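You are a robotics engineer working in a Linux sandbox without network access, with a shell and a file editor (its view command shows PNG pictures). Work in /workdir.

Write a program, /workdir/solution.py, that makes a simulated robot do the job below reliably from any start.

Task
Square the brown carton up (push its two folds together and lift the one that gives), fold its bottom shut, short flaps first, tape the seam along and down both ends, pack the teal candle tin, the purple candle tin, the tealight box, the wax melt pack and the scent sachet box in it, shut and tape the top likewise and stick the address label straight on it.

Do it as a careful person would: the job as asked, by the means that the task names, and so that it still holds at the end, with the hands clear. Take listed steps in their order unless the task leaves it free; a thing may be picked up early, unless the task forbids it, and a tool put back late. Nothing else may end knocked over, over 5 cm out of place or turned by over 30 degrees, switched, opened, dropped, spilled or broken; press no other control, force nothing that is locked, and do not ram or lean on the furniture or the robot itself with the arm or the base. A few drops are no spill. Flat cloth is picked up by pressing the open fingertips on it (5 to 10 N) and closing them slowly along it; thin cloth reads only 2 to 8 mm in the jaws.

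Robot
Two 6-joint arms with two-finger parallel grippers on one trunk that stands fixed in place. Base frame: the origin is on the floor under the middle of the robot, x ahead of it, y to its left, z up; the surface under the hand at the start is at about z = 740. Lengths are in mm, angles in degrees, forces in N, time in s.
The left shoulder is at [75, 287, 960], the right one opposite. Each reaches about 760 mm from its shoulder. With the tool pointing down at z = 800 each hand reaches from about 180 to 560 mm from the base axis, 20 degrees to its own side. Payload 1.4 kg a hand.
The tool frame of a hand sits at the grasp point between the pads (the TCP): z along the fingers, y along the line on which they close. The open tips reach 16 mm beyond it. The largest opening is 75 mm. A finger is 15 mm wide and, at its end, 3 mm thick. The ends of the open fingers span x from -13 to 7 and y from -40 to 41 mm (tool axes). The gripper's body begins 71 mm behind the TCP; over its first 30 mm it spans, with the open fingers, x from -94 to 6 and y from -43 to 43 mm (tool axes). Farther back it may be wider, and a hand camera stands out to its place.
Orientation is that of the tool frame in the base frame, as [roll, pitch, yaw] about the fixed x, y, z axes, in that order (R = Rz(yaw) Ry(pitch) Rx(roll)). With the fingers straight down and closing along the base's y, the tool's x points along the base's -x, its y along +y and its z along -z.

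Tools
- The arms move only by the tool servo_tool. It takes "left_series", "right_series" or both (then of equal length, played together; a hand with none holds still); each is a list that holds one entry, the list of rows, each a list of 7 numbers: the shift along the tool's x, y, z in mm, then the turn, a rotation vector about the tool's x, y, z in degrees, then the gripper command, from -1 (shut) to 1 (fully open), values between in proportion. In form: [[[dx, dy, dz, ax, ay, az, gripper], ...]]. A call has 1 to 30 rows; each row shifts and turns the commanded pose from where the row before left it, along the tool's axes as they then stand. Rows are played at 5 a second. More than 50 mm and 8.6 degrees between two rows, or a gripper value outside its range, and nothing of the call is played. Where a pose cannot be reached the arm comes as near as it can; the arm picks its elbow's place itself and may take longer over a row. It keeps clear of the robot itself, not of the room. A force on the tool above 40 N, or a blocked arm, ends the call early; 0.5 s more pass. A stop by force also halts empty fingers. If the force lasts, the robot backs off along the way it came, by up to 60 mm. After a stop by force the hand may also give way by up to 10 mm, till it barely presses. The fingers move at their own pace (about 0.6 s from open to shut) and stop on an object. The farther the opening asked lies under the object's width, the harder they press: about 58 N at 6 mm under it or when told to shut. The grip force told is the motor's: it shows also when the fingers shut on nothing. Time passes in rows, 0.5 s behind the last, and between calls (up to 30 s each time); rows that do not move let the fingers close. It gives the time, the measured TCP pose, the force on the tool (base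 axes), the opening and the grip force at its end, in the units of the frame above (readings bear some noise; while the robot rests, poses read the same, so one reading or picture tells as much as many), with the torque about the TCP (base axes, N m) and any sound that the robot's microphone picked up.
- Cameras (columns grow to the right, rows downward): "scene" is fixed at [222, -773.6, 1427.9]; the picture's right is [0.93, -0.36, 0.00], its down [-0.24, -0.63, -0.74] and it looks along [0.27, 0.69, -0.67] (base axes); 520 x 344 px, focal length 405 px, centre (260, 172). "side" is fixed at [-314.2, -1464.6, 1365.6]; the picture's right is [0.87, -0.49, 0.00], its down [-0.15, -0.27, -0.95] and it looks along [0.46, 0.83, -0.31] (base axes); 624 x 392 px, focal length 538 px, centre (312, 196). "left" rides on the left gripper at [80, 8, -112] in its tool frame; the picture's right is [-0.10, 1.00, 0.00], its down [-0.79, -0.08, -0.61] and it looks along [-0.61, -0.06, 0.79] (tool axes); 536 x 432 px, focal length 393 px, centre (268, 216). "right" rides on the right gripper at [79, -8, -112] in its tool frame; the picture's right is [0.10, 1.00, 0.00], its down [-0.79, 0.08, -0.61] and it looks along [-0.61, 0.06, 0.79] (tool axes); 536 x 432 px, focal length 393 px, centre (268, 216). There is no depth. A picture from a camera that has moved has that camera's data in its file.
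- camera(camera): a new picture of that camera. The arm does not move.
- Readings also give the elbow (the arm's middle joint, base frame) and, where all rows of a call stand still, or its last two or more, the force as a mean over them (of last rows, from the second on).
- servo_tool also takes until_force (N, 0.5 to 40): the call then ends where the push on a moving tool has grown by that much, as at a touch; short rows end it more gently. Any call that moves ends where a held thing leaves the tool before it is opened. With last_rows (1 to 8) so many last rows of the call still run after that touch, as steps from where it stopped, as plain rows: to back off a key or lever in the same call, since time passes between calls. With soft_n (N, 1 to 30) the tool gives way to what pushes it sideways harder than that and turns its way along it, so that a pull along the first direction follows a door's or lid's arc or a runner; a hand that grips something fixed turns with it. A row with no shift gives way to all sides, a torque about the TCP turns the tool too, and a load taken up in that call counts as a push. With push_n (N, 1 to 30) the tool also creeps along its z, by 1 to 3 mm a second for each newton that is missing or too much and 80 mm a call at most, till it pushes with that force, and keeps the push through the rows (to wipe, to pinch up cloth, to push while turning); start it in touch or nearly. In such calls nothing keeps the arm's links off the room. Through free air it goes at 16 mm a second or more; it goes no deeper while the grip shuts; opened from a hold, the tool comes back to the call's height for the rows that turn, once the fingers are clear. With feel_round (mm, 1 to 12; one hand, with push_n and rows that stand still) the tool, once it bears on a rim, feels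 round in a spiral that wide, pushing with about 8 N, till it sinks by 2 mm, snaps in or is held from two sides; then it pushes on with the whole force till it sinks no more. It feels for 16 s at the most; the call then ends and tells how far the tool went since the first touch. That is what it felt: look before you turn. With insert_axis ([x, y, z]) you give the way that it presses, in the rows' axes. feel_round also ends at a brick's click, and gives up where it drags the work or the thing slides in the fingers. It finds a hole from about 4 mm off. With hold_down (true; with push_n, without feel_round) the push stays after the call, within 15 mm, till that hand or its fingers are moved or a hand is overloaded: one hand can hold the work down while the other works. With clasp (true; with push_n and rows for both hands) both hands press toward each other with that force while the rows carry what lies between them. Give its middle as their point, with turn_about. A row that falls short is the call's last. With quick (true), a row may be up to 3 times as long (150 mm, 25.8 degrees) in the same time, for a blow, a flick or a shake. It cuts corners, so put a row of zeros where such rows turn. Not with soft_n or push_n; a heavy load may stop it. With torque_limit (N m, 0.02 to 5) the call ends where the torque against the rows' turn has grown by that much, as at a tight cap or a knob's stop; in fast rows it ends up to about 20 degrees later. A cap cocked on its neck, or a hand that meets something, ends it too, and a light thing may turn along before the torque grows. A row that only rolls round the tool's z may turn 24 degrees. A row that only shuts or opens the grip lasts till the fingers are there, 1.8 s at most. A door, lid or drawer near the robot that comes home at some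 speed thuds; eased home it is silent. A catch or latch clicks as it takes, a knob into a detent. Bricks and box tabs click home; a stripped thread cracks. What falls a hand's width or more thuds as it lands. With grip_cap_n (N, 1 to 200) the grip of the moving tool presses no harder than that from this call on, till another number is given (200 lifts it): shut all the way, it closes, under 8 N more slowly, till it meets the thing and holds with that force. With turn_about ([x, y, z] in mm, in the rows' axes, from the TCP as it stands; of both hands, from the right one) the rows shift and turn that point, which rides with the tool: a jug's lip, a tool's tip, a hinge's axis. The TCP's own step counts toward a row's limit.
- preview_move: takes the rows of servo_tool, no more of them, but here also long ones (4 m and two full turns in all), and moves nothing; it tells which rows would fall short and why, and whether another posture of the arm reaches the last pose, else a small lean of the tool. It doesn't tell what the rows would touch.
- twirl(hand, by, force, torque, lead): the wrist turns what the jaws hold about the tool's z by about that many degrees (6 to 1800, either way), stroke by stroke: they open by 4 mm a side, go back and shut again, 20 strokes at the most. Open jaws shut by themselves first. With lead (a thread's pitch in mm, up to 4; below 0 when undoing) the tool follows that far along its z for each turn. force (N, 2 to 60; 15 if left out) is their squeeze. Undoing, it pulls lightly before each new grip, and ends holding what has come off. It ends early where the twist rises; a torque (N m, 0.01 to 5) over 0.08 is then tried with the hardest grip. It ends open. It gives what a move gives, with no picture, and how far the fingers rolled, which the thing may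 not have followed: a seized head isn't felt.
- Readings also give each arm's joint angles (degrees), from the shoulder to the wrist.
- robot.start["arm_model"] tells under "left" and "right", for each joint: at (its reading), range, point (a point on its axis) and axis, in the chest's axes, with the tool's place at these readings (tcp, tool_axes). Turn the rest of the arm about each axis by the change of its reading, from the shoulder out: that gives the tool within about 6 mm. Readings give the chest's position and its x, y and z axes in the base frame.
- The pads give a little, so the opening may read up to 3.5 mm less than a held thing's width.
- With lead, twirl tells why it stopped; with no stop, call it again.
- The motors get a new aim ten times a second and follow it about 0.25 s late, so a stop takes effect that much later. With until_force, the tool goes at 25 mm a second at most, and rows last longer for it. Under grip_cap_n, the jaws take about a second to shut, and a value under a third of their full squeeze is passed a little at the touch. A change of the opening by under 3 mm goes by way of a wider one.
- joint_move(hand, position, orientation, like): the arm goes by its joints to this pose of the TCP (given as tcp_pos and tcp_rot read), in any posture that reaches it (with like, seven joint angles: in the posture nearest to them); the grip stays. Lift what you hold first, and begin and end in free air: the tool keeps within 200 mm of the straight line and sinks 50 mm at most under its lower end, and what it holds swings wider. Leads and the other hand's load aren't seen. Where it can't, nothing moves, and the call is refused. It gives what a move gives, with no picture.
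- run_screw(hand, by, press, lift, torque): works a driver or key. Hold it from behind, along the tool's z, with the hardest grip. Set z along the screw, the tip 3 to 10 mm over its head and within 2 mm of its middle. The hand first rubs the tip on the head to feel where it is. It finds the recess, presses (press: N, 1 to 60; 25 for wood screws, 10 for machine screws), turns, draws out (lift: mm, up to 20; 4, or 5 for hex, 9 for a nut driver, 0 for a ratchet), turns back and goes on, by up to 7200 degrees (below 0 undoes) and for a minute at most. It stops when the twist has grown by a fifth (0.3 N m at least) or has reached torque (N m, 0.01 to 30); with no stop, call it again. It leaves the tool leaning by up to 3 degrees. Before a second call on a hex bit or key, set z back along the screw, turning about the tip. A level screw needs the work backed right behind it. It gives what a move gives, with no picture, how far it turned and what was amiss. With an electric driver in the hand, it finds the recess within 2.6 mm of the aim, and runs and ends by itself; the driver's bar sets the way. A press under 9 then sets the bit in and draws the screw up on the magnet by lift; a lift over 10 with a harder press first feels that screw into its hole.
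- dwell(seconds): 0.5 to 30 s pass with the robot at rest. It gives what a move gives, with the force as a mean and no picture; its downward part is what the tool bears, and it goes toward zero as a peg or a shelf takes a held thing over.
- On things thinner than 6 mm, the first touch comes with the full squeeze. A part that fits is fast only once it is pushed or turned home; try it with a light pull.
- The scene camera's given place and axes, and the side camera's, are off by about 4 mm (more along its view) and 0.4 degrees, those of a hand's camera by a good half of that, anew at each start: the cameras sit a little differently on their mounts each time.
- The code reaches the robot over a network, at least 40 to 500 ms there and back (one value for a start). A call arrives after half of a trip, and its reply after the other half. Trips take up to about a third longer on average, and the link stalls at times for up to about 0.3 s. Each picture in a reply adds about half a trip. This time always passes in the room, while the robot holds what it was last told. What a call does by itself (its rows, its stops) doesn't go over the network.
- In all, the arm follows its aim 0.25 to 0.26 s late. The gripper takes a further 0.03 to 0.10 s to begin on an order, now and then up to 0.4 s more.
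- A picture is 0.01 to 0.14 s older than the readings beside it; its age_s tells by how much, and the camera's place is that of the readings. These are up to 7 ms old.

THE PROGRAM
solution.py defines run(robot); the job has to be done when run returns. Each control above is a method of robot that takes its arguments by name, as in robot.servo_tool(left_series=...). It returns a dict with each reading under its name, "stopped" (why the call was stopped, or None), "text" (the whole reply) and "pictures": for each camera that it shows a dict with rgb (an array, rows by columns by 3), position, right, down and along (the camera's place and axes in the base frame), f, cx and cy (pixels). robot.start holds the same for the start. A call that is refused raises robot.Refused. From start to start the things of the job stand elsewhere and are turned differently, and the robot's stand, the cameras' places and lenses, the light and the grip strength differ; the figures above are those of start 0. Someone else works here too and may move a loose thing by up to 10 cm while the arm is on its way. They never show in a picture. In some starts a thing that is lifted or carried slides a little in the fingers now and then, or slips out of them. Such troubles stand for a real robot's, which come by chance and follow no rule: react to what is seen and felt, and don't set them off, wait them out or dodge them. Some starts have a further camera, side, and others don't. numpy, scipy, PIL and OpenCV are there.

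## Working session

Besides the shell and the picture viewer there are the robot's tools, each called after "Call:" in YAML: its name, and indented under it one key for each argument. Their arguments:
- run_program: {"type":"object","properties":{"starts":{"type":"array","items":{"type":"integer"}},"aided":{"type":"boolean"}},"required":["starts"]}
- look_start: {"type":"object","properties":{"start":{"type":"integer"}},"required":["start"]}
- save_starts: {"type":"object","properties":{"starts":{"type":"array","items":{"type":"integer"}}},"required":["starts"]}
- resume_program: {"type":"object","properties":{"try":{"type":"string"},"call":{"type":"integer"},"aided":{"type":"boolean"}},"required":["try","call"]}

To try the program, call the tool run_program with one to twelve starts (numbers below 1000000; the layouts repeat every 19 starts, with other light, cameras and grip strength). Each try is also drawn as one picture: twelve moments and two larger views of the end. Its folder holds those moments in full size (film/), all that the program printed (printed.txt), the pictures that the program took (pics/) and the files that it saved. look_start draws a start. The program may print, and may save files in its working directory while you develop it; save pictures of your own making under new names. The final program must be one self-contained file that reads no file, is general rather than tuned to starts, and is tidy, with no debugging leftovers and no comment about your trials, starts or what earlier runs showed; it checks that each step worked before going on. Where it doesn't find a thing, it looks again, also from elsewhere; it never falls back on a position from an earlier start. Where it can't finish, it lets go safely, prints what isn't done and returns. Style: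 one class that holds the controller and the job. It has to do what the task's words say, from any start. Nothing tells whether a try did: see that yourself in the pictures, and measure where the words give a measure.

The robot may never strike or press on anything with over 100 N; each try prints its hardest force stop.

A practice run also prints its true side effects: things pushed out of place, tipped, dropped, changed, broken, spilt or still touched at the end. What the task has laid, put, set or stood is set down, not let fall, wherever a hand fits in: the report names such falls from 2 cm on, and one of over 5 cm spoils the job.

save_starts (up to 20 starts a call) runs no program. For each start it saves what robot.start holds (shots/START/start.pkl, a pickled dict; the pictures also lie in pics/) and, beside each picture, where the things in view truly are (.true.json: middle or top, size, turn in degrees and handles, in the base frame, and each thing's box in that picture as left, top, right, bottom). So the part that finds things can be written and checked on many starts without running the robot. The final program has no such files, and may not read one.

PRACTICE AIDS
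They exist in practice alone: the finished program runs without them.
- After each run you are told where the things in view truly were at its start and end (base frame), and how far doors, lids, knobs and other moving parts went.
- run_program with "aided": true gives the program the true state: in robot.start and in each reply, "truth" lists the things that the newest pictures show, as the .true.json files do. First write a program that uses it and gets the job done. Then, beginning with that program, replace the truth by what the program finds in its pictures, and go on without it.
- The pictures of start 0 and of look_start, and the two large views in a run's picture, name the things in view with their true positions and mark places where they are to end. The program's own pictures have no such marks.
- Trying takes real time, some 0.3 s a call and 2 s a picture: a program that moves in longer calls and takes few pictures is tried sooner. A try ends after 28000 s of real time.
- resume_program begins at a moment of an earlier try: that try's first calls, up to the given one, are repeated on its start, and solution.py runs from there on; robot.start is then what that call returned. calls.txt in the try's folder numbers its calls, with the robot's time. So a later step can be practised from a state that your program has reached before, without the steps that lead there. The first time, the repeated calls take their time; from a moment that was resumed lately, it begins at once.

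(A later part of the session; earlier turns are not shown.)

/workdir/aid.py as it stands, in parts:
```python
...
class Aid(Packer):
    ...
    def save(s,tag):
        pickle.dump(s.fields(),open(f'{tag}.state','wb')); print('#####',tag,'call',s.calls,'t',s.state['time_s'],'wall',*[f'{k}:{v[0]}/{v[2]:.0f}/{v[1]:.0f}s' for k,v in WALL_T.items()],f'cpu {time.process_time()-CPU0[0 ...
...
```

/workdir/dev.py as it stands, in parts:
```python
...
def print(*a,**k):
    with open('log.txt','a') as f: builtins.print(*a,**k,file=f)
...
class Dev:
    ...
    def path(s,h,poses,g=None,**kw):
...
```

View /workdir/runs/116_start1004/film.png

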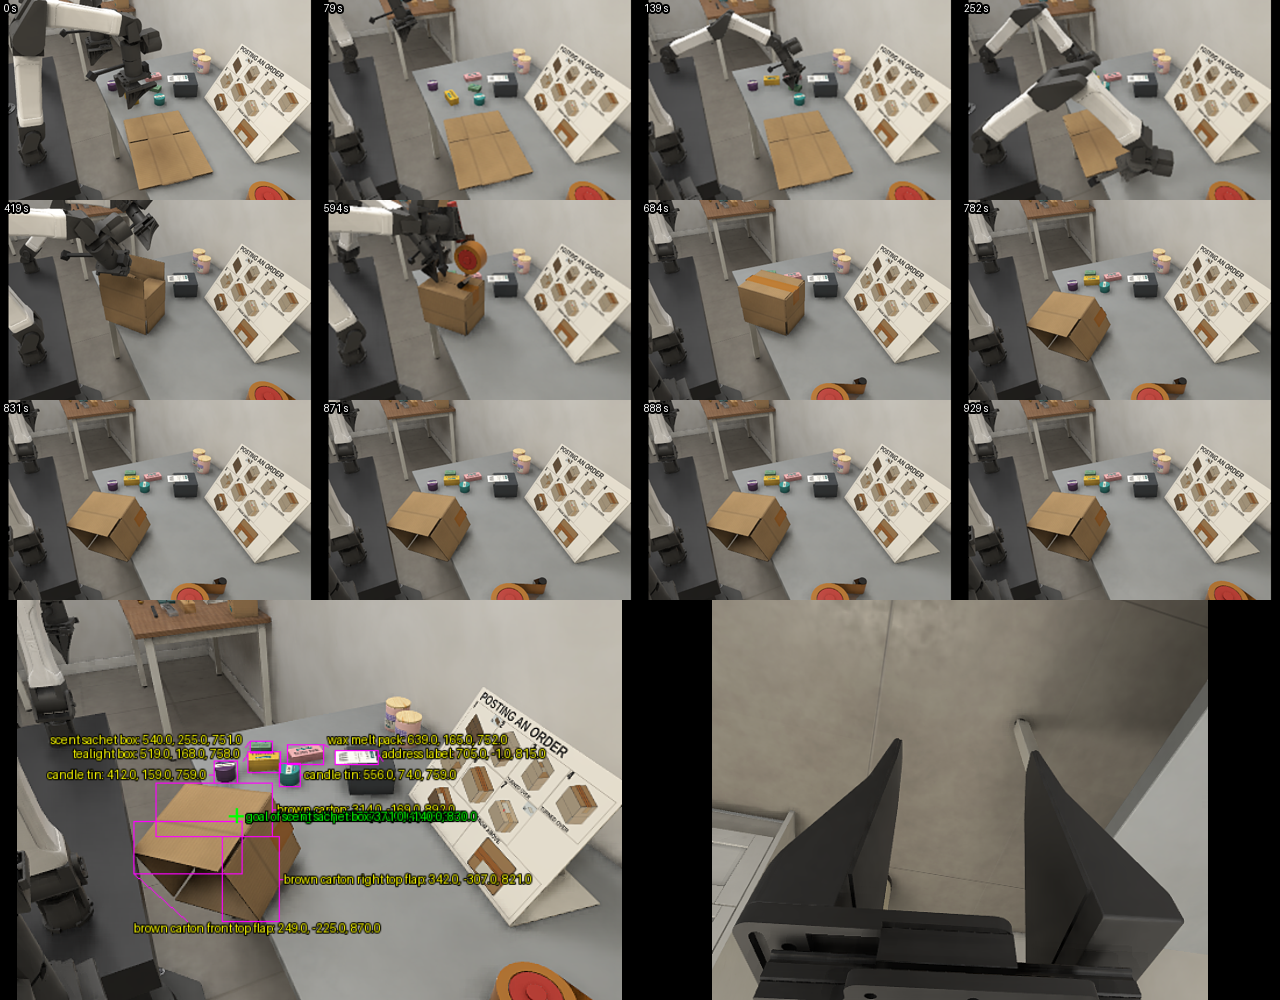

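View /workdir/runs/116_start1005/film.png

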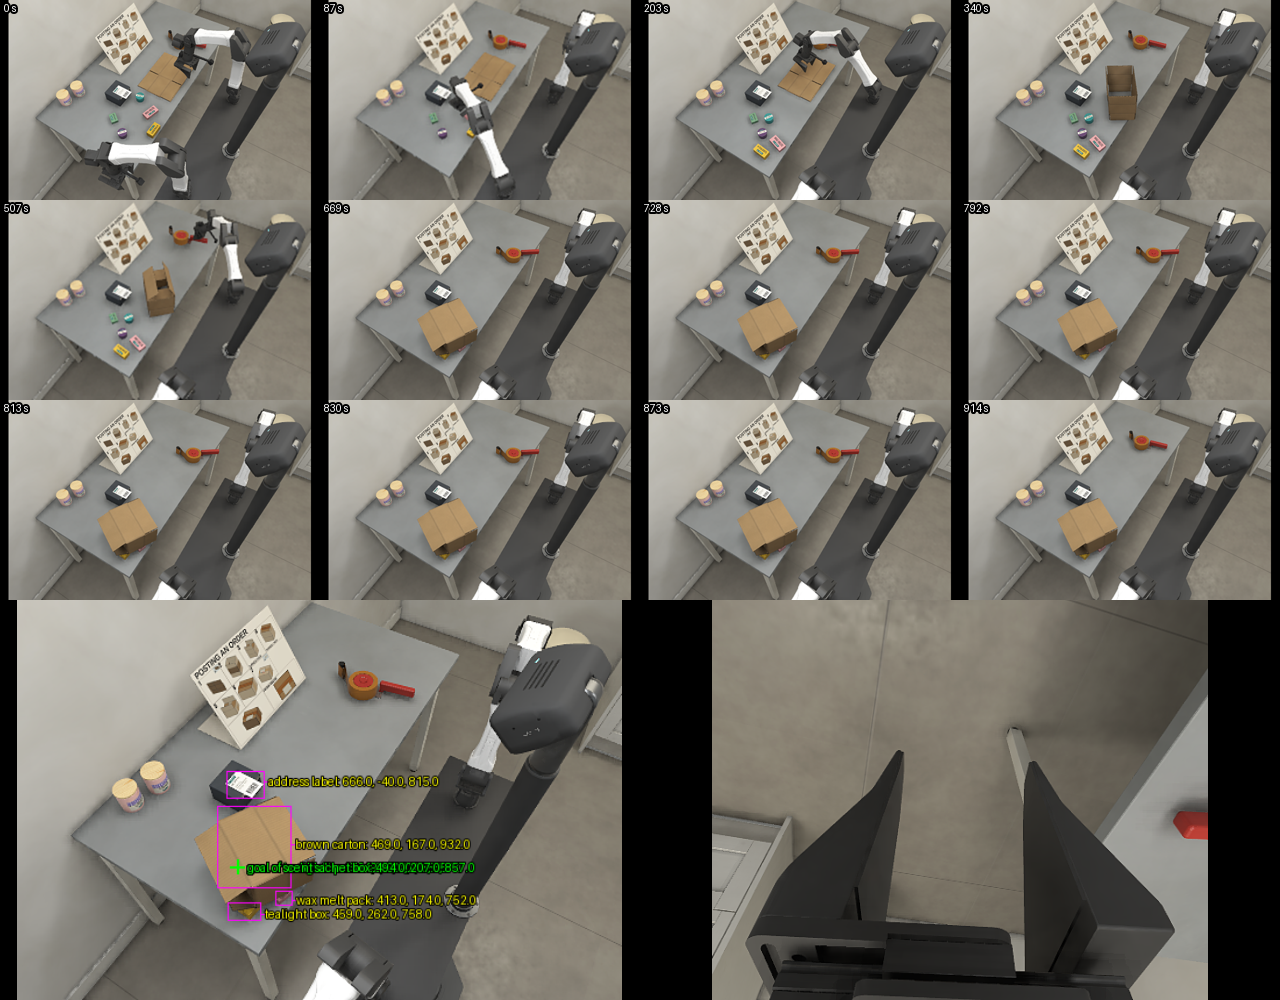

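View /workdir/runs/116_start1010/film.png

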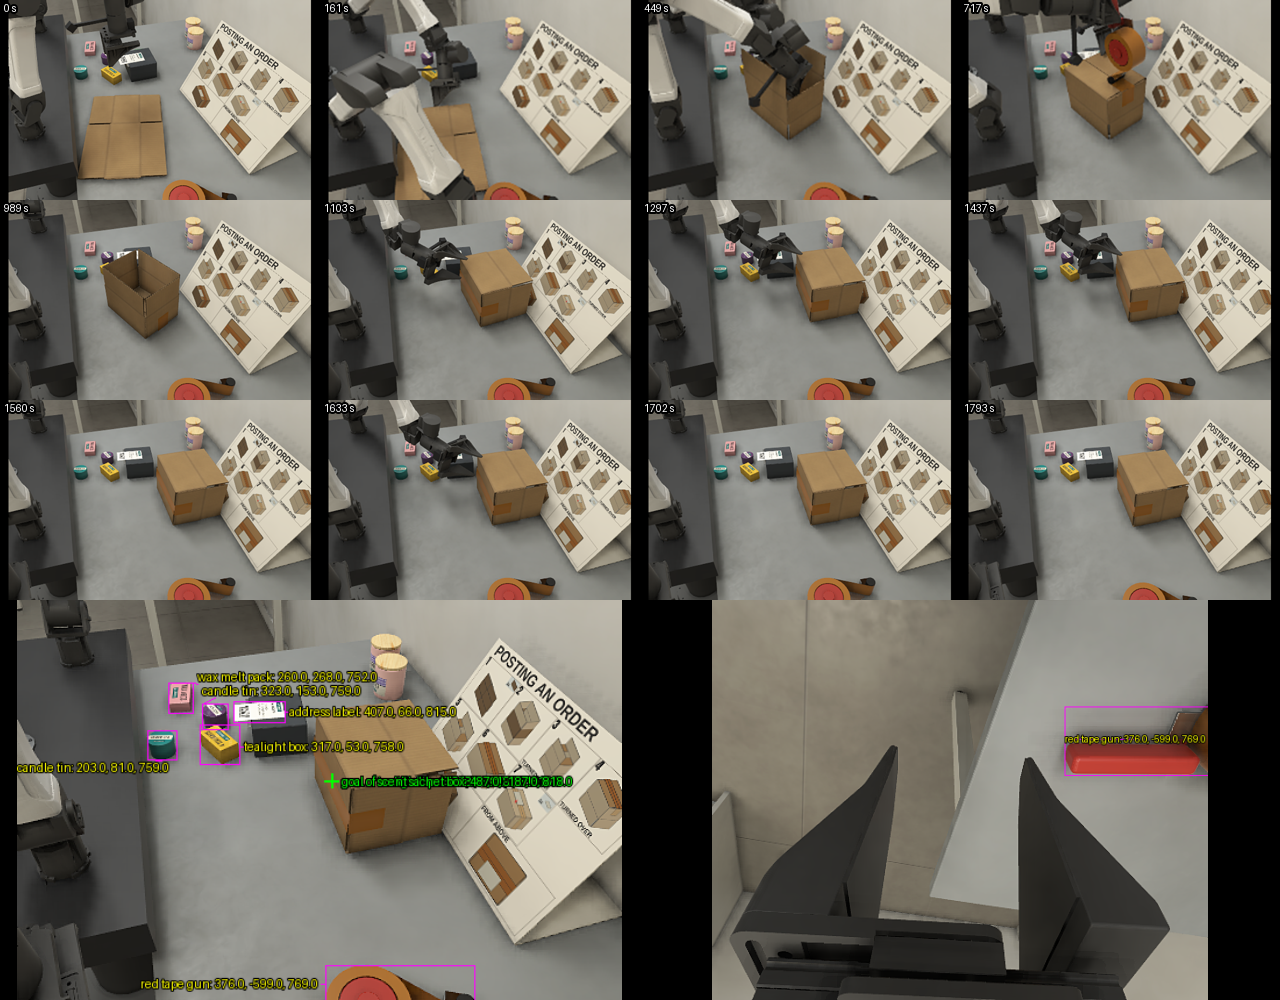

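```bash
cd /workdir; cat > tools/around.py <<'E'
"around.py out run t0 t1 [maxn]: montage of the pictures in a span of time"
import sys,glob,os
from PIL import Image,ImageDraw
out,run,t0,t1=sys.argv[1],sys.argv[2],float(sys.argv[3]),float(sys.argv[4]); n=int(sys.argv[5]) if len(sys.argv)>5 else 20
L=[l.split() for l in open(f'/workdir/runs/{run}/calls.txt') if l[0].isdigit()]; L=[l for l in L if l[3]=='camera']
P=sorted((f for f in glob.glob(f'/workdir/runs/{run}/pics/*.png') if not os.path.basename(f).startswith('000')),key=lambda f:int(os.path.basename(f).split('_')[0]))
S=[(l,f) for l,f in zip(L,P) if t0<=float(l[1])<=t1][:n]; C=5; W,H=390,280
M=Image.new('RGB',(W*C,H*((len(S)+C-1)//C)))
for k,(l,f) in enumerate(S):
    im=Image.open(f).convert('RGB'); im=(im if 'scene' in f else im.rotate(180)).resize((W,H)); d=ImageDraw.Draw(im); d.rectangle((0,0,170,13),fill='black'); d.text((2,1),f'{l[0]} {l[1]}s {os.path.basename(f)}'); M.paste(im,(k%C*W,k//C*H))
M.save(out); print(len(L),len(P),len(S))
E
python3 tools/around.py view/a.png 116_start1004 660 790 15; python3 tools/around.py view/b.png 116_start1005 490 675 20; python3 tools/around.py view/c.png 116_start1010 800 1105 25; cat src/g_label.py; sed -n '/def travel/,/def plan/p' src/b_motion.py
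```

```text
85 85 15
97 97 14
107 107 22

    # The label

    def pinching(self, place, height, turned, tilt, spin):
        """The pose of a hand that has the near end of the label between a finger above and one below."""
        rot = tool(place[2] + turned, 90 - tilt) @ rz(np.where(spin > 0, 90, -90))
        return at_tip(within(place, -32, 0, height), rot)

    def label_place(self, along, side):
        """A place for the label on the carton, beside the seam."""
        return *np.moveaxis(self.on_carton(along, np.where(side > 0, 35, -35), 0), -1, 0)[:2], self.places[CARTON][2]

    def take_label(self):
        """Pinches the label's free end and peels it off. Returns the place that it is meant for, and the grip.

        Jaws that do not shut all the way have the feeder's bar between them as well, and grip anew farther back.
        """
        def make(along, side, *grip):
            pos, rot = self.pinching(self.places[LABEL], LABEL_HEIGHT + vec(12, 0, 70), *grip)
            pos = pos - np.outer((50, 0, 45), rz(self.places[LABEL][2])[:, 0])
            end = self.pinching(self.label_place(along, side), self.top + vec(70, 9), *grip)
            return {'left': (np.concatenate([pos, end[0]], 1),
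                             np.concatenate([np.repeat(rot, 3, 1), np.repeat(end[1], 2, 1)], 1))}

        if not self.spot(LABEL, [self.peek('left', within(self.places[LABEL], 0, 0, LABEL_HEIGHT), 300)]):
            self.seek(LABEL)
        numbers = self.approach(LABEL, make, [(-42, -30, 0), (-1, 0, 1), (-45, 0, 45), (10, 20, 35), (-1, 0, 1)],
                                lambda: self.obstacles(LABEL, CARTON),
                                lambda: self.blocks[LABEL] + self.blocks[CARTON], 30)
        before, grasp, lifted, *_ = spelled(make, numbers)['left']
        self.settle('left', before)
        for back in range(0, 20, 4):
            self.settle('left', shifted(grasp, -back * rz(self.places[LABEL][2])[:, 0]), step=15)
            self.set_grip('left', 0, rest=2, grip_cap_n=200)
            self.log('pinch', self.width('left'))
            if self.width('left') < 1.8:
                break
            self.set_grip('left', 30)
        self.move('left', lifted, step=8)
        return self.label_place(*numbers[:2]), numbers[2:]

    def aim_label(self, place, grip):
        """Holds the label over its place and looks whether it hangs from the fingers. Returns the pose that lays it.

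        Returns None if the label has stayed on its feeder.
        """
        down = self.pinching(place, self.top + 9, *grip)
        self.settle_over('left', down, 65)
        self.holding.add('left')
        pinch = self.tip('left')

        def shape(numbers):
            *shift, yaw, droop, roll = numbers
            return [prism(102, 62, 0, 1, (33, 0)) @ (rz(place[2] + yaw) @ ry(droop) @ rx(roll)).T + pinch + shift]

        views = [self.peek('right', within(place, 0, 0, self.top + 50), 300, (10, 20, 0))]
        numbers = fit(views, 'white', shape, vec(0, 0, 0, 0, grip[1] + 10, 0), (30, 12, 5))
        agreed = match(views, 'white', shape(numbers))[0]
        self.log('hangs', numbers.round(1), round(agreed, 2))
        for view in views: cv2.imwrite(f's{view.call:03d}_{view.name}.jpg', __import__('aid').draw(view, [shape(numbers)]))
        if agreed < 0.45:
            before = self.places[LABEL]
            view = self.peek('right', within(before, 0, 0, LABEL_HEIGHT), 450)
            if self.spot(LABEL, [view, self.look('scene')]) and np.abs(self.places[LABEL] - before).max() < 40:
                return None
            self.note(LABEL, before)
        return down

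    def lay_label(self, place, down):
        """Lays the label down. The right hand presses on its far end while the left one lets go."""
        def make(*stance):
            return {'right': at_tip(within(place, 28, 0, self.top + vec(60, 3)), tool(*stance))}

        self.settle('left', shifted(down, 60 * UP))
        self.move('left', down, step=8)
        numbers = self.approach(CARTON, make, [(-30, 30, 110), (-10, 15, 45), (-20, 0, 50)],
                                lambda: self.obstacles(CARTON), lambda: self.blocks[CARTON], 0)
        above, press = spelled(make, numbers)['right']
        self.move('right', press, pushing('right', press, -12 * UP), step=10)
        self.grip['left'] = 14
        self.shift('left', 7 * UP, rest=3)
        self.shift('left', -60 * rz(place[2])[:, 0], step=6)
        self.holding.clear()
        self.move('right', press, above, step=15)
        self.park('left')

    def find_label(self, place):
        """Finds the label on the carton, near a place."""
        parts = [prism(102, 62, self.top + CARD, self.top + CARD + 1)]
        for stance in ((0, 15, 0), (50, 25, 0)):
            views = [self.peek('right', within(place, 0, 0, self.top), 330, stance)]
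            found = fit(views, 'white', lambda place: placed(parts, place), vec(*place), (30, 12, 5))
            self.log('label', (found - place).round(1), np.round(match(views, 'white', placed(parts, found)), 2))
            if match(views, 'white', placed(parts, found))[0] > 0.6:
                return found
        raise Failed('the label is not on the carton')

    def stick_label(self):
        """Takes the label from its feeder and lays it on the carton."""
        for _ in range(3):
            self.locate()
            self.label, grip = self.take_label()
            down = self.aim_label(self.label, grip)
            if down:
                self.lay_label(self.label, down)
                return
            self.holding.clear()
        raise Failed('the label could not be taken')

    def smooth_label(self):
        """Dabs the whole label down with the right hand's open fingertips, and checks that it lies straight."""
        place = self.find_label(self.label)
        for width in (24, 70):
            self.grip['right'] = width
            for across in (-19, 0, 19):
                pose = at_tip(within(place, 0, across, self.top + 3), tool(place[2] + 90, 10))
                self.travel('right', shifted(pose, 20 * UP))
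                self.move('right', pose, pushing('right', pose, -14 * UP), pose, shifted(pose, 20 * UP), step=10)
        self.log('smoothed')
        self.shift('right', 60 * UP)
        if abs(self.find_label(place)[2] - self.label[2]) > 10:
            raise Failed('the label is askew')
    def travel(self, hand, goal, step=40.0):
        """Takes a hand through free air to a pose."""
        target = inverse(hand, goal)
        if self.slack(hand, target) < 0:
            raise Failed(f'the {hand} hand cannot reach where it has to go')
        for _ in range(3):
            start = inverse(hand, self.aim[hand])
            path = self.route(hand, start if slack(start) > 0 else self.joints(hand), target)
            poses = [self.aim[hand]]
            dense = list(zip(*forward(hand, path)[0]))
            for pose, following in zip(dense, dense[1:]):
                distance, angle = apart(poses[-1], following)
                if distance > step or angle > min(8.0, step / 3):
                    poses.append(pose)
            if not self.move(hand, *poses[1:], goal, step=step):
                if hand in self.astray and self.held[hand] is None:
                    self.realign(hand)
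                self.sag[hand] = capped(self.sag[hand] + self.lag(hand), 10)
                return
        raise Failed(f'the {hand} hand was stopped on its way')

    def realign(self, hand):
        """After a stop the commanded pose is known only roughly. A hand at rest in free air shows what it is."""
        distance, angle = apart(self.command[hand], self.reading(hand))
        self.log('realign', hand, round(distance), round(angle, 1))
        if distance < 8 and angle < 1.1:
            self.astray.remove(hand)
        else:
            self.command[hand], self.sag[hand] = self.reading(hand), np.zeros(3)
            self.move(hand, self.aim[hand])

    def rate(self, paths, solid, touched, width):
        """Marks for alternative paths, given for each hand as poses [alternative, moment].

        A mark of 1 means room enough; below 0 something is in the way. There are marks for the joints' ends,
        for the blocks and for the other arm. The fingers' ends may meet the touched blocks.
        """
        joints = {hand: inverse(hand, path) for hand, path in paths.items()}
        marks = [np.fmax(self.slack(hand, joints[hand]) / 12, -2 - stretch(hand, paths[hand]) / 200).min(-1)
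                 for hand in paths]
        reach = np.min(marks, 0)
        able = reach > -1.5
        joints = {hand: angles[able] for hand, angles in joints.items()}
        rooms = [np.minimum(clearance(centres, radii, solid) / 15,
                            clearance(centres[..., -BEHIND:, :], radii[-BEHIND:], touched) / 10)
                 for centres, radii in (self.hull(hand, angles, width) for hand, angles in joints.items())]
        rooms += [gap / 15 for gap in self.gaps(joints, width)[:len(self.holding | set(paths))]]
        for room in rooms:
            marks.append(reach.copy())
            marks[-1][able] = room.min(-1)
        return np.minimum(marks, 1)

    def plan(self, make, ranges, solid, touched=(), width=None):
```

View /workdir/view/a.png

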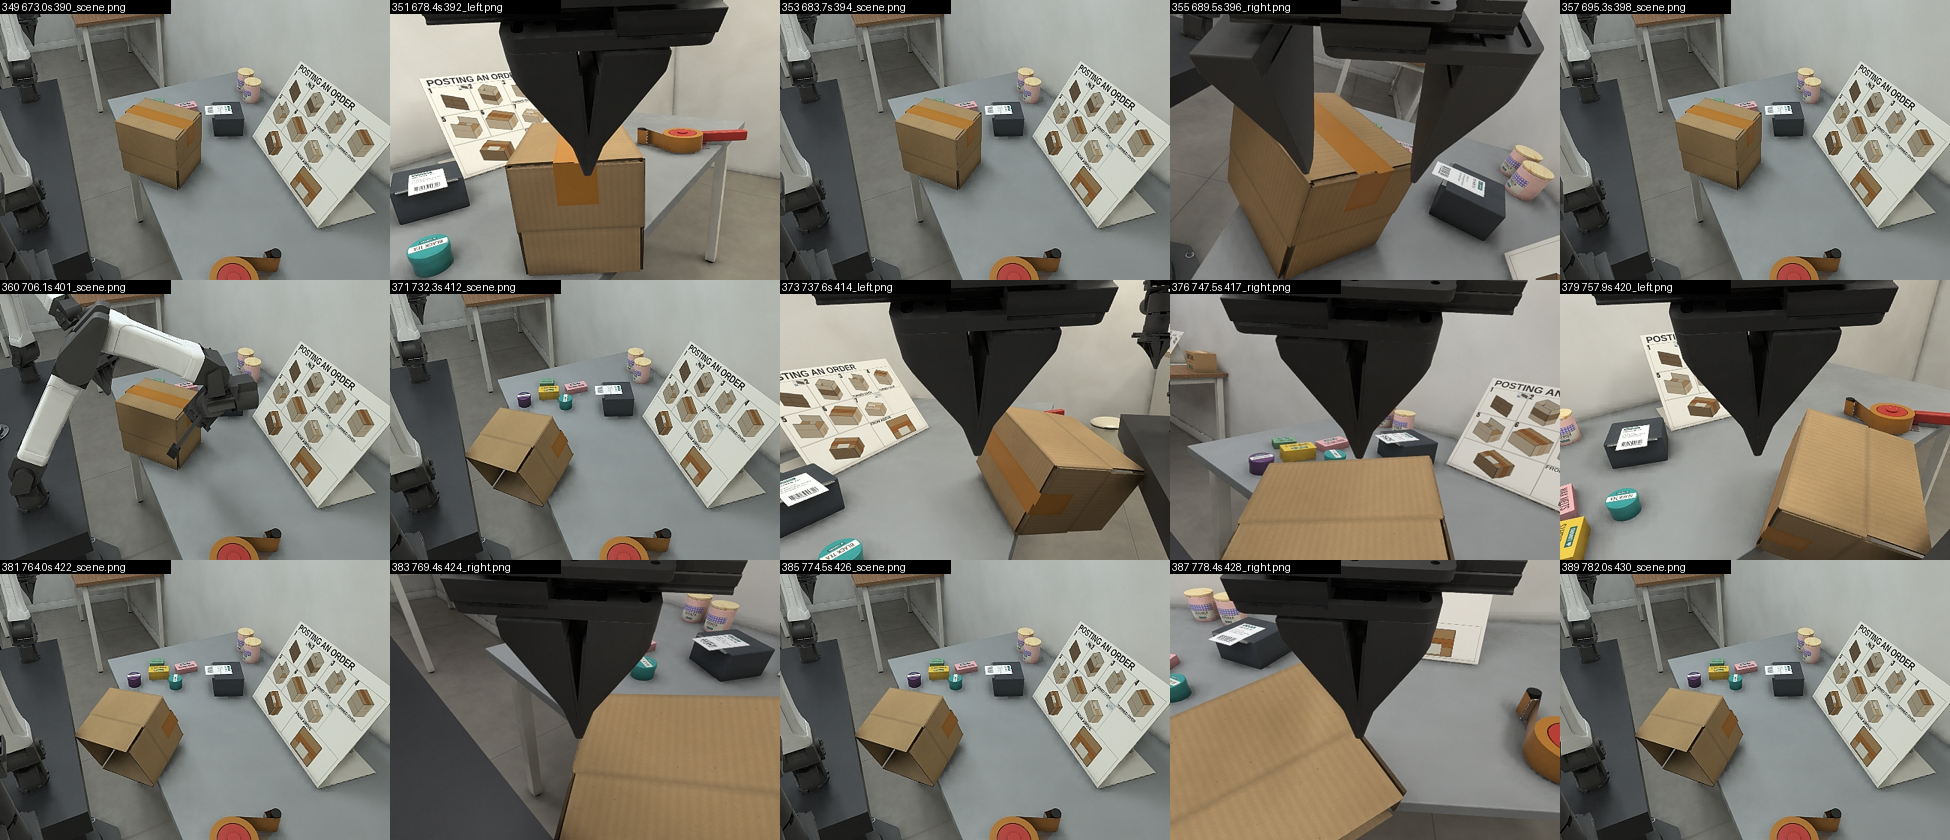

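View /workdir/view/b.png

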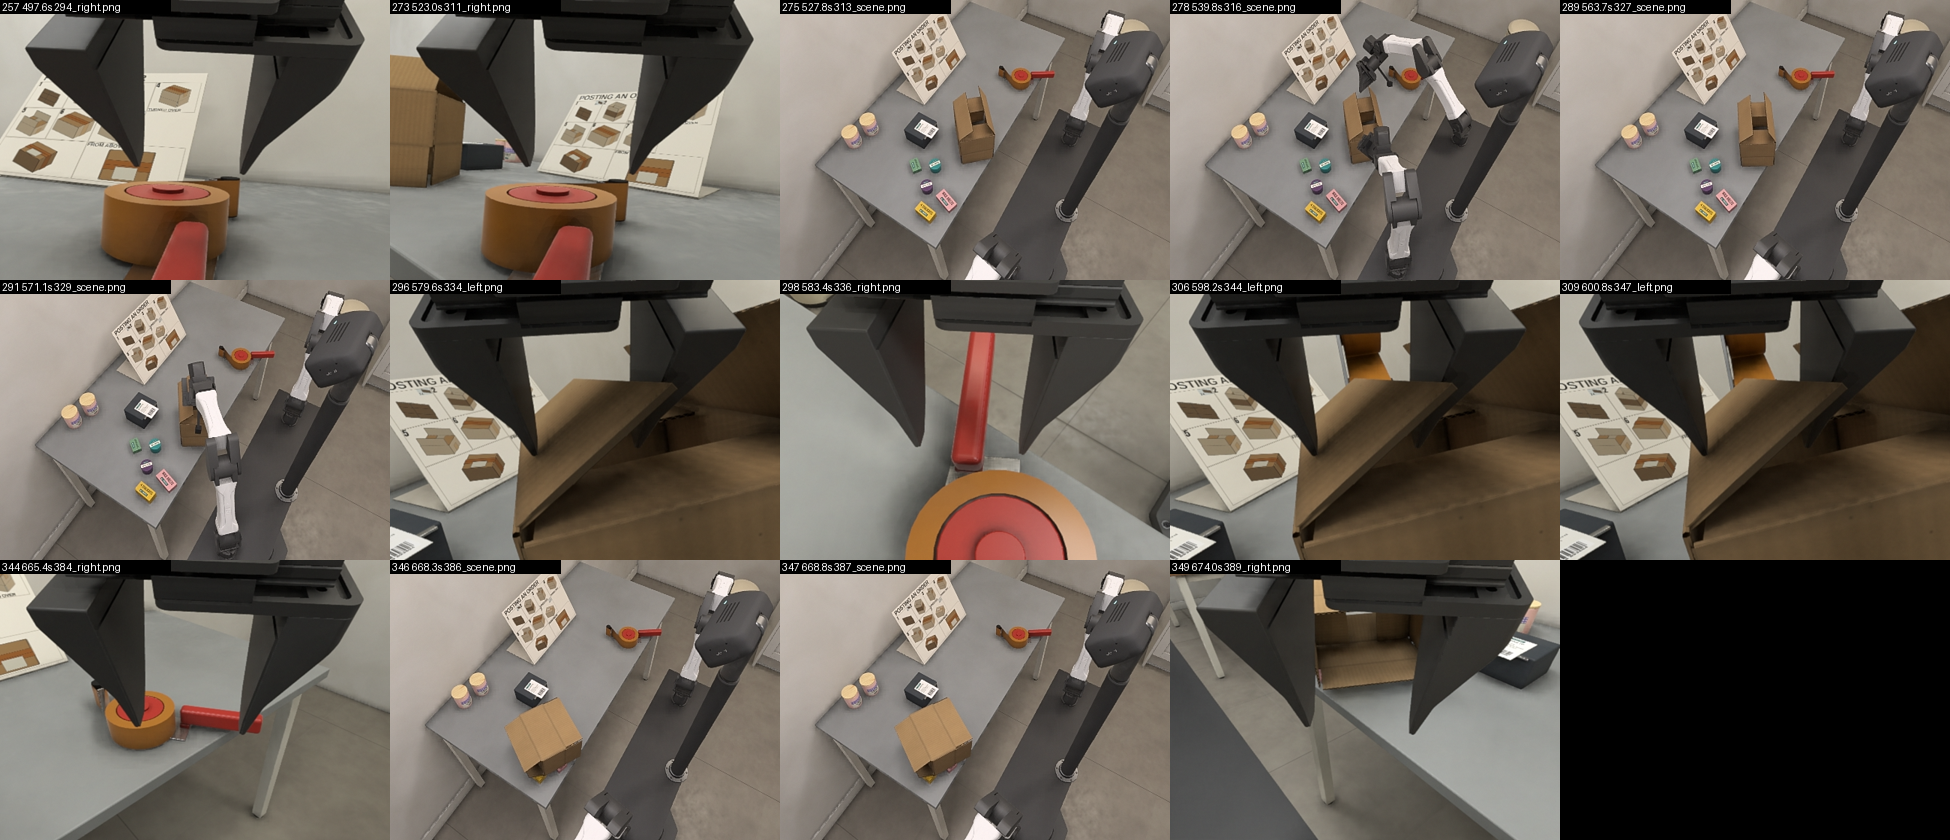

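View /workdir/view/c.png

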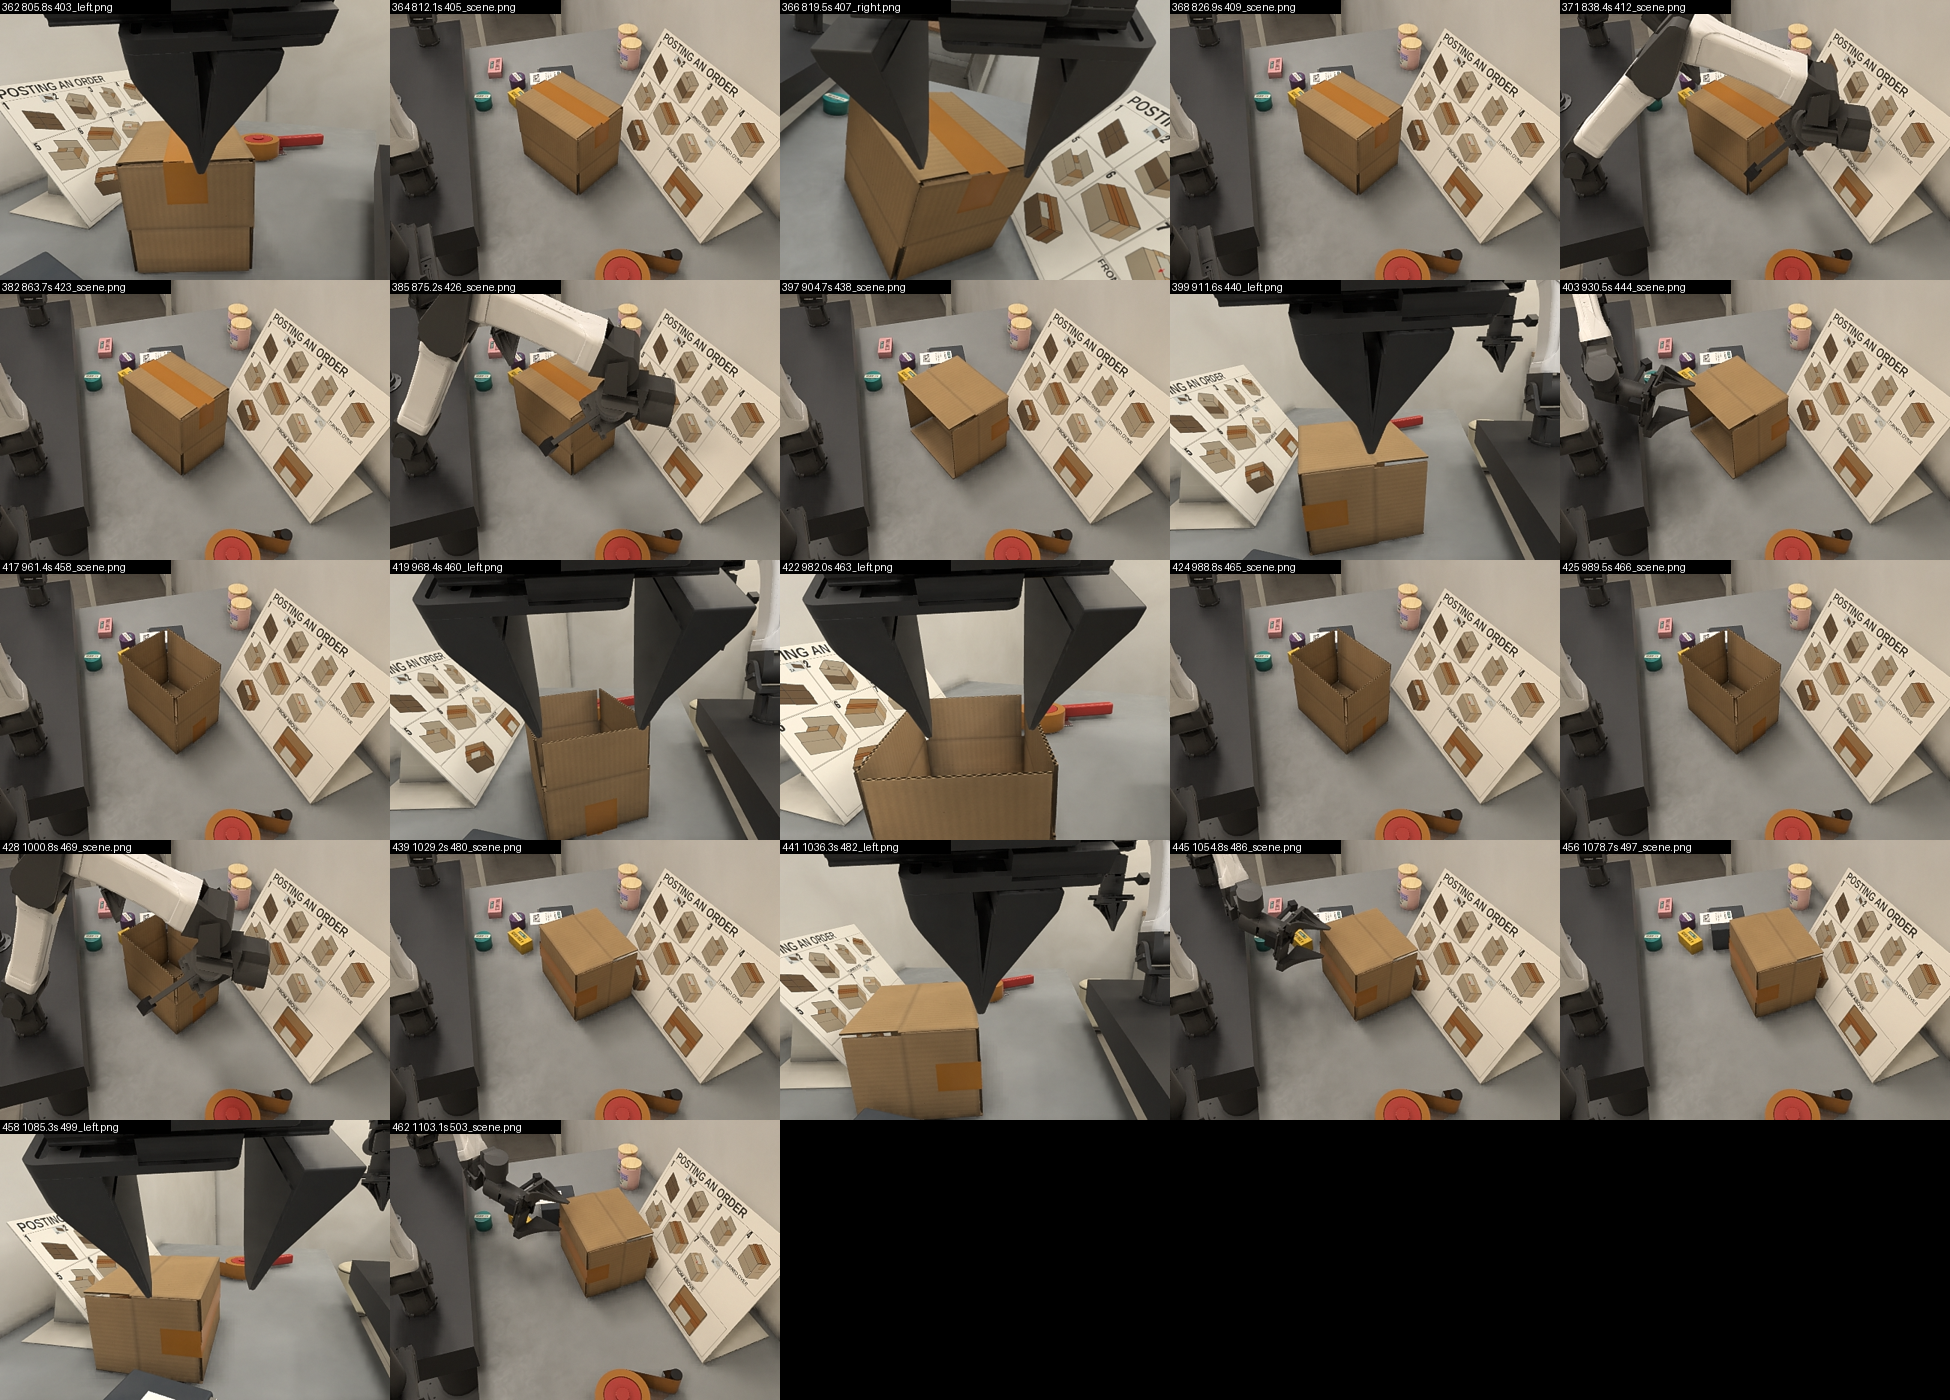

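```bash
cd /workdir; python3 tools/around.py view/a.png 116_start1000 985 1150 20; python3 tools/around.py view/b.png 116_start1003 1380 1545 15; python3 tools/around.py view/c.png 116_start1008 1290 1700 20; grep -h "layout" runs/115_start111/log.txt runs/115_start112/log.txt runs/11[45]_start*/log.txt | cut -c1-110; grep -h " seam " runs/115_start*/log.txt | cut -c1-40 | tr '\n' ';'; grep -v "servo_tool$\|camera$" runs/116_start1003/calls.txt runs/116_start1008/calls.txt runs/116_start1009/calls.txt| grep -v dwell | head -30
```

```text
102 102 20
110 110 15
139 139 20
32 layout 356.0 [ 435. -215.  -88.] [ 446.  -114.   -53.2] [ 437.5 -197.5  -63.9] [ 487.4 -306.3  -98. ] [710.
33 layout 348.0 [ 435.  -224.   -84.7] [ 438.  -122.   -53.7] [ 435. -200.  -64.] [ 522.5 -345.1  -88.7] [656.
33 layout 300.0 [ 435. -344.  -98.] [ 400. -160.  -56.] [ 435. -200.  -64.] [ 484.7 -357.3  -65.7] [598.    2.
35 layout 344.0 [ 435.  -224.   -84.7] [ 434. -126.  -54.] [ 435. -200.  -64.] [ 520.7 -331.5  -70.8] [679.1 -
32 layout 252.0 [ 410. -200.  -98.] [ 400. -160.  -56.] [ 435. -200.  -64.] [ 461.5 -235.8  -96.3] [591.9  90.
33 layout 248.0 [ 435.  -200.   -94.7] [ 400. -160.  -56.] [ 435. -200.  -64.] [ 332.4 -224.9  -84.4] [580.3 1
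33 layout 304.0 [ 410. -224.  -78.] [ 400. -160.  -56.] [ 435. -200.  -64.] [ 478.3 -174.2  -93.5] [656.6 172.
33 layout 204.0 [ 360. -224.  -98.] [ 400. -160.  -56.] [ 435. -200.  -64.] [ 433.6 -219.2 -121.9] [514.2 111.
32 layout 248.0 [ 385.  -272.   -91.3] [ 400. -160.  -56.] [ 435. -200.  -64.] [ 412.4 -144.8 -101.7] [582.2 1
32 layout 204.0 [ 360. -344.  -98.] [ 405.  -200.   -62.7] [ 425.  -227.5  -62. ] [ 385.7 -245.6  -61. ] [550.
32 layout 212.0 [ 360. -296.  -98.] [ 401.2 -185.   -59.2] [ 425.  -235.   -63.9] [ 419.9 -241.7  -67.6] [560.
32 layout 184.0 [ 285.  -200.   -91.3] [ 422.5 -215.   -63.9] [ 425.  -212.5  -67. ] [ 239.8 -249.3 -177.2] [4
32 layout 176.0 [ 285.  -344.   -94.7] [ 405.  -200.   -62.7] [ 425. -235.  -67.] [ 317.4 -268.3 -102.1] [405.
32 layout 300.0 [ 410. -224.  -78.] [ 400. -160.  -56.] [ 435. -200.  -64.] [ 410.8 -212.   -82.2] [611.8 112.
35 layout 344.0 [ 435. -215.  -88.] [ 434. -126.  -54.] [ 435. -200.  -64.] [ 518.9 -331.3  -70.9] [679.9 -37.
32 layout 248.0 [ 435.  -200.   -94.7] [ 400. -160.  -56.] [ 435. -200.  -64.] [ 332.4 -224.   -84.2] [579.8 1
33 layout 204.0 [ 360. -224.  -98.] [ 400. -160.  -56.] [ 435. -200.  -64.] [ 432.4 -219.5 -121.3] [513.3 112.
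33 layout 240.0 [ 385. -296.  -98.] [ 400. -160.  -56.] [ 435. -200.  -64.] [ 401.4 -257.1 -108.4] [596.1  37.
33 layout 240.0 [ 360. -344.  -98.] [ 405.  -200.   -60.7] [ 425.  -235.   -65.8] [ 432.6 -386.5  -59. ] [549.
32 layout 204.0 [ 360. -344.  -98.] [ 405.  -200.   -62.2] [ 425. -220.  -62.] [ 386.2 -244.7  -60.8] [550.7 -
32 layout 356.0 [ 435. -215.  -88.] [ 446.  -114.   -53.2] [ 437.5 -197.5  -63.9] [ 487.4 -306.3  -98. ] [710.
33 layout 348.0 [ 435.  -224.   -84.7] [ 438.  -122.   -53.7] [ 435. -200.  -64.] [ 522.5 -345.1  -88.7] [656.
32 layout 192.0 [ 335.  -224.   -91.3] [ 400. -160.  -56.] [ 435. -200.  -64.] [ 391.1 -265.6  -78.6] [466.3  
33 layout 252.0 [ 385.  -224.   -91.3] [ 400. -160.  -56.] [ 435. -200.  -64.] [ 472.1 -276.9  -89.1] [559.9  
32 layout 248.0 [ 385. -200.  -88.] [ 400. -160.  -56.] [ 435. -200.  -64.] [ 365.  -191.3  -80.7] [565.5  22.
32 layout 180.0 [ 285.  -296.   -94.7] [ 412.5 -230.   -64.8] [ 425.  -220.   -66.4] [ 272.9 -242.3 -179.2] [4
307 seam -2.0 -1.1 0.112 0.006 L(407 -86;1096 seam -2.0 -0.3 0.114 0.007 L(432 -1;304 seam 0.5 -0.9 0.109 0.006 L(363 -114;769 seam 1.0 0.0 0.112 0.006 L(407 -146 ;242 seam 5.5 0.6 0.117 0.005 L(363 -122 ;756 seam 6.5 0.3 0.109 0.005 L(405 -157 ;322 seam 6.0 -0.9 0.103 0.006 L(366 -117;840 seam 5.0 -0.9 0.098 0.006 L(409 -152;371 seam 2.0 1.1 0.096 0.006 L(374 -158 ;815 seam -3.0 -1.7 0.103 0.007 L(409 -18;274 seam 15.0 -0.3 0.101 0.006 L(373 -15;715 seam 10.5 -1.4 0.104 0.007 L(395 -17;305 seam -2.0 0.0 0.123 0.006 L(408 -69 ;800 seam -6.0 0.0 0.133 0.006 L(416 -148;309 seam 4.5 -0.3 0.107 0.005 L(406 -79 ;768 seam 3.5 -0.3 0.122 0.008 L(412 -149;302 seam 3.5 1.1 0.104 0.005 L(376 -124 ;730 seam 2.0 -1.1 0.103 0.006 L(413 -148;279 seam 1.5 -0.6 0.108 0.006 L(368 -127;696 seam 3.0 0.3 0.102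 0.007 L(412 -156 ;247 seam 1.5 1.7 0.122 0.006 L(364 -116 ;684 seam 1.0 -0.3 0.14 0.007 L(413 -150 ;
```

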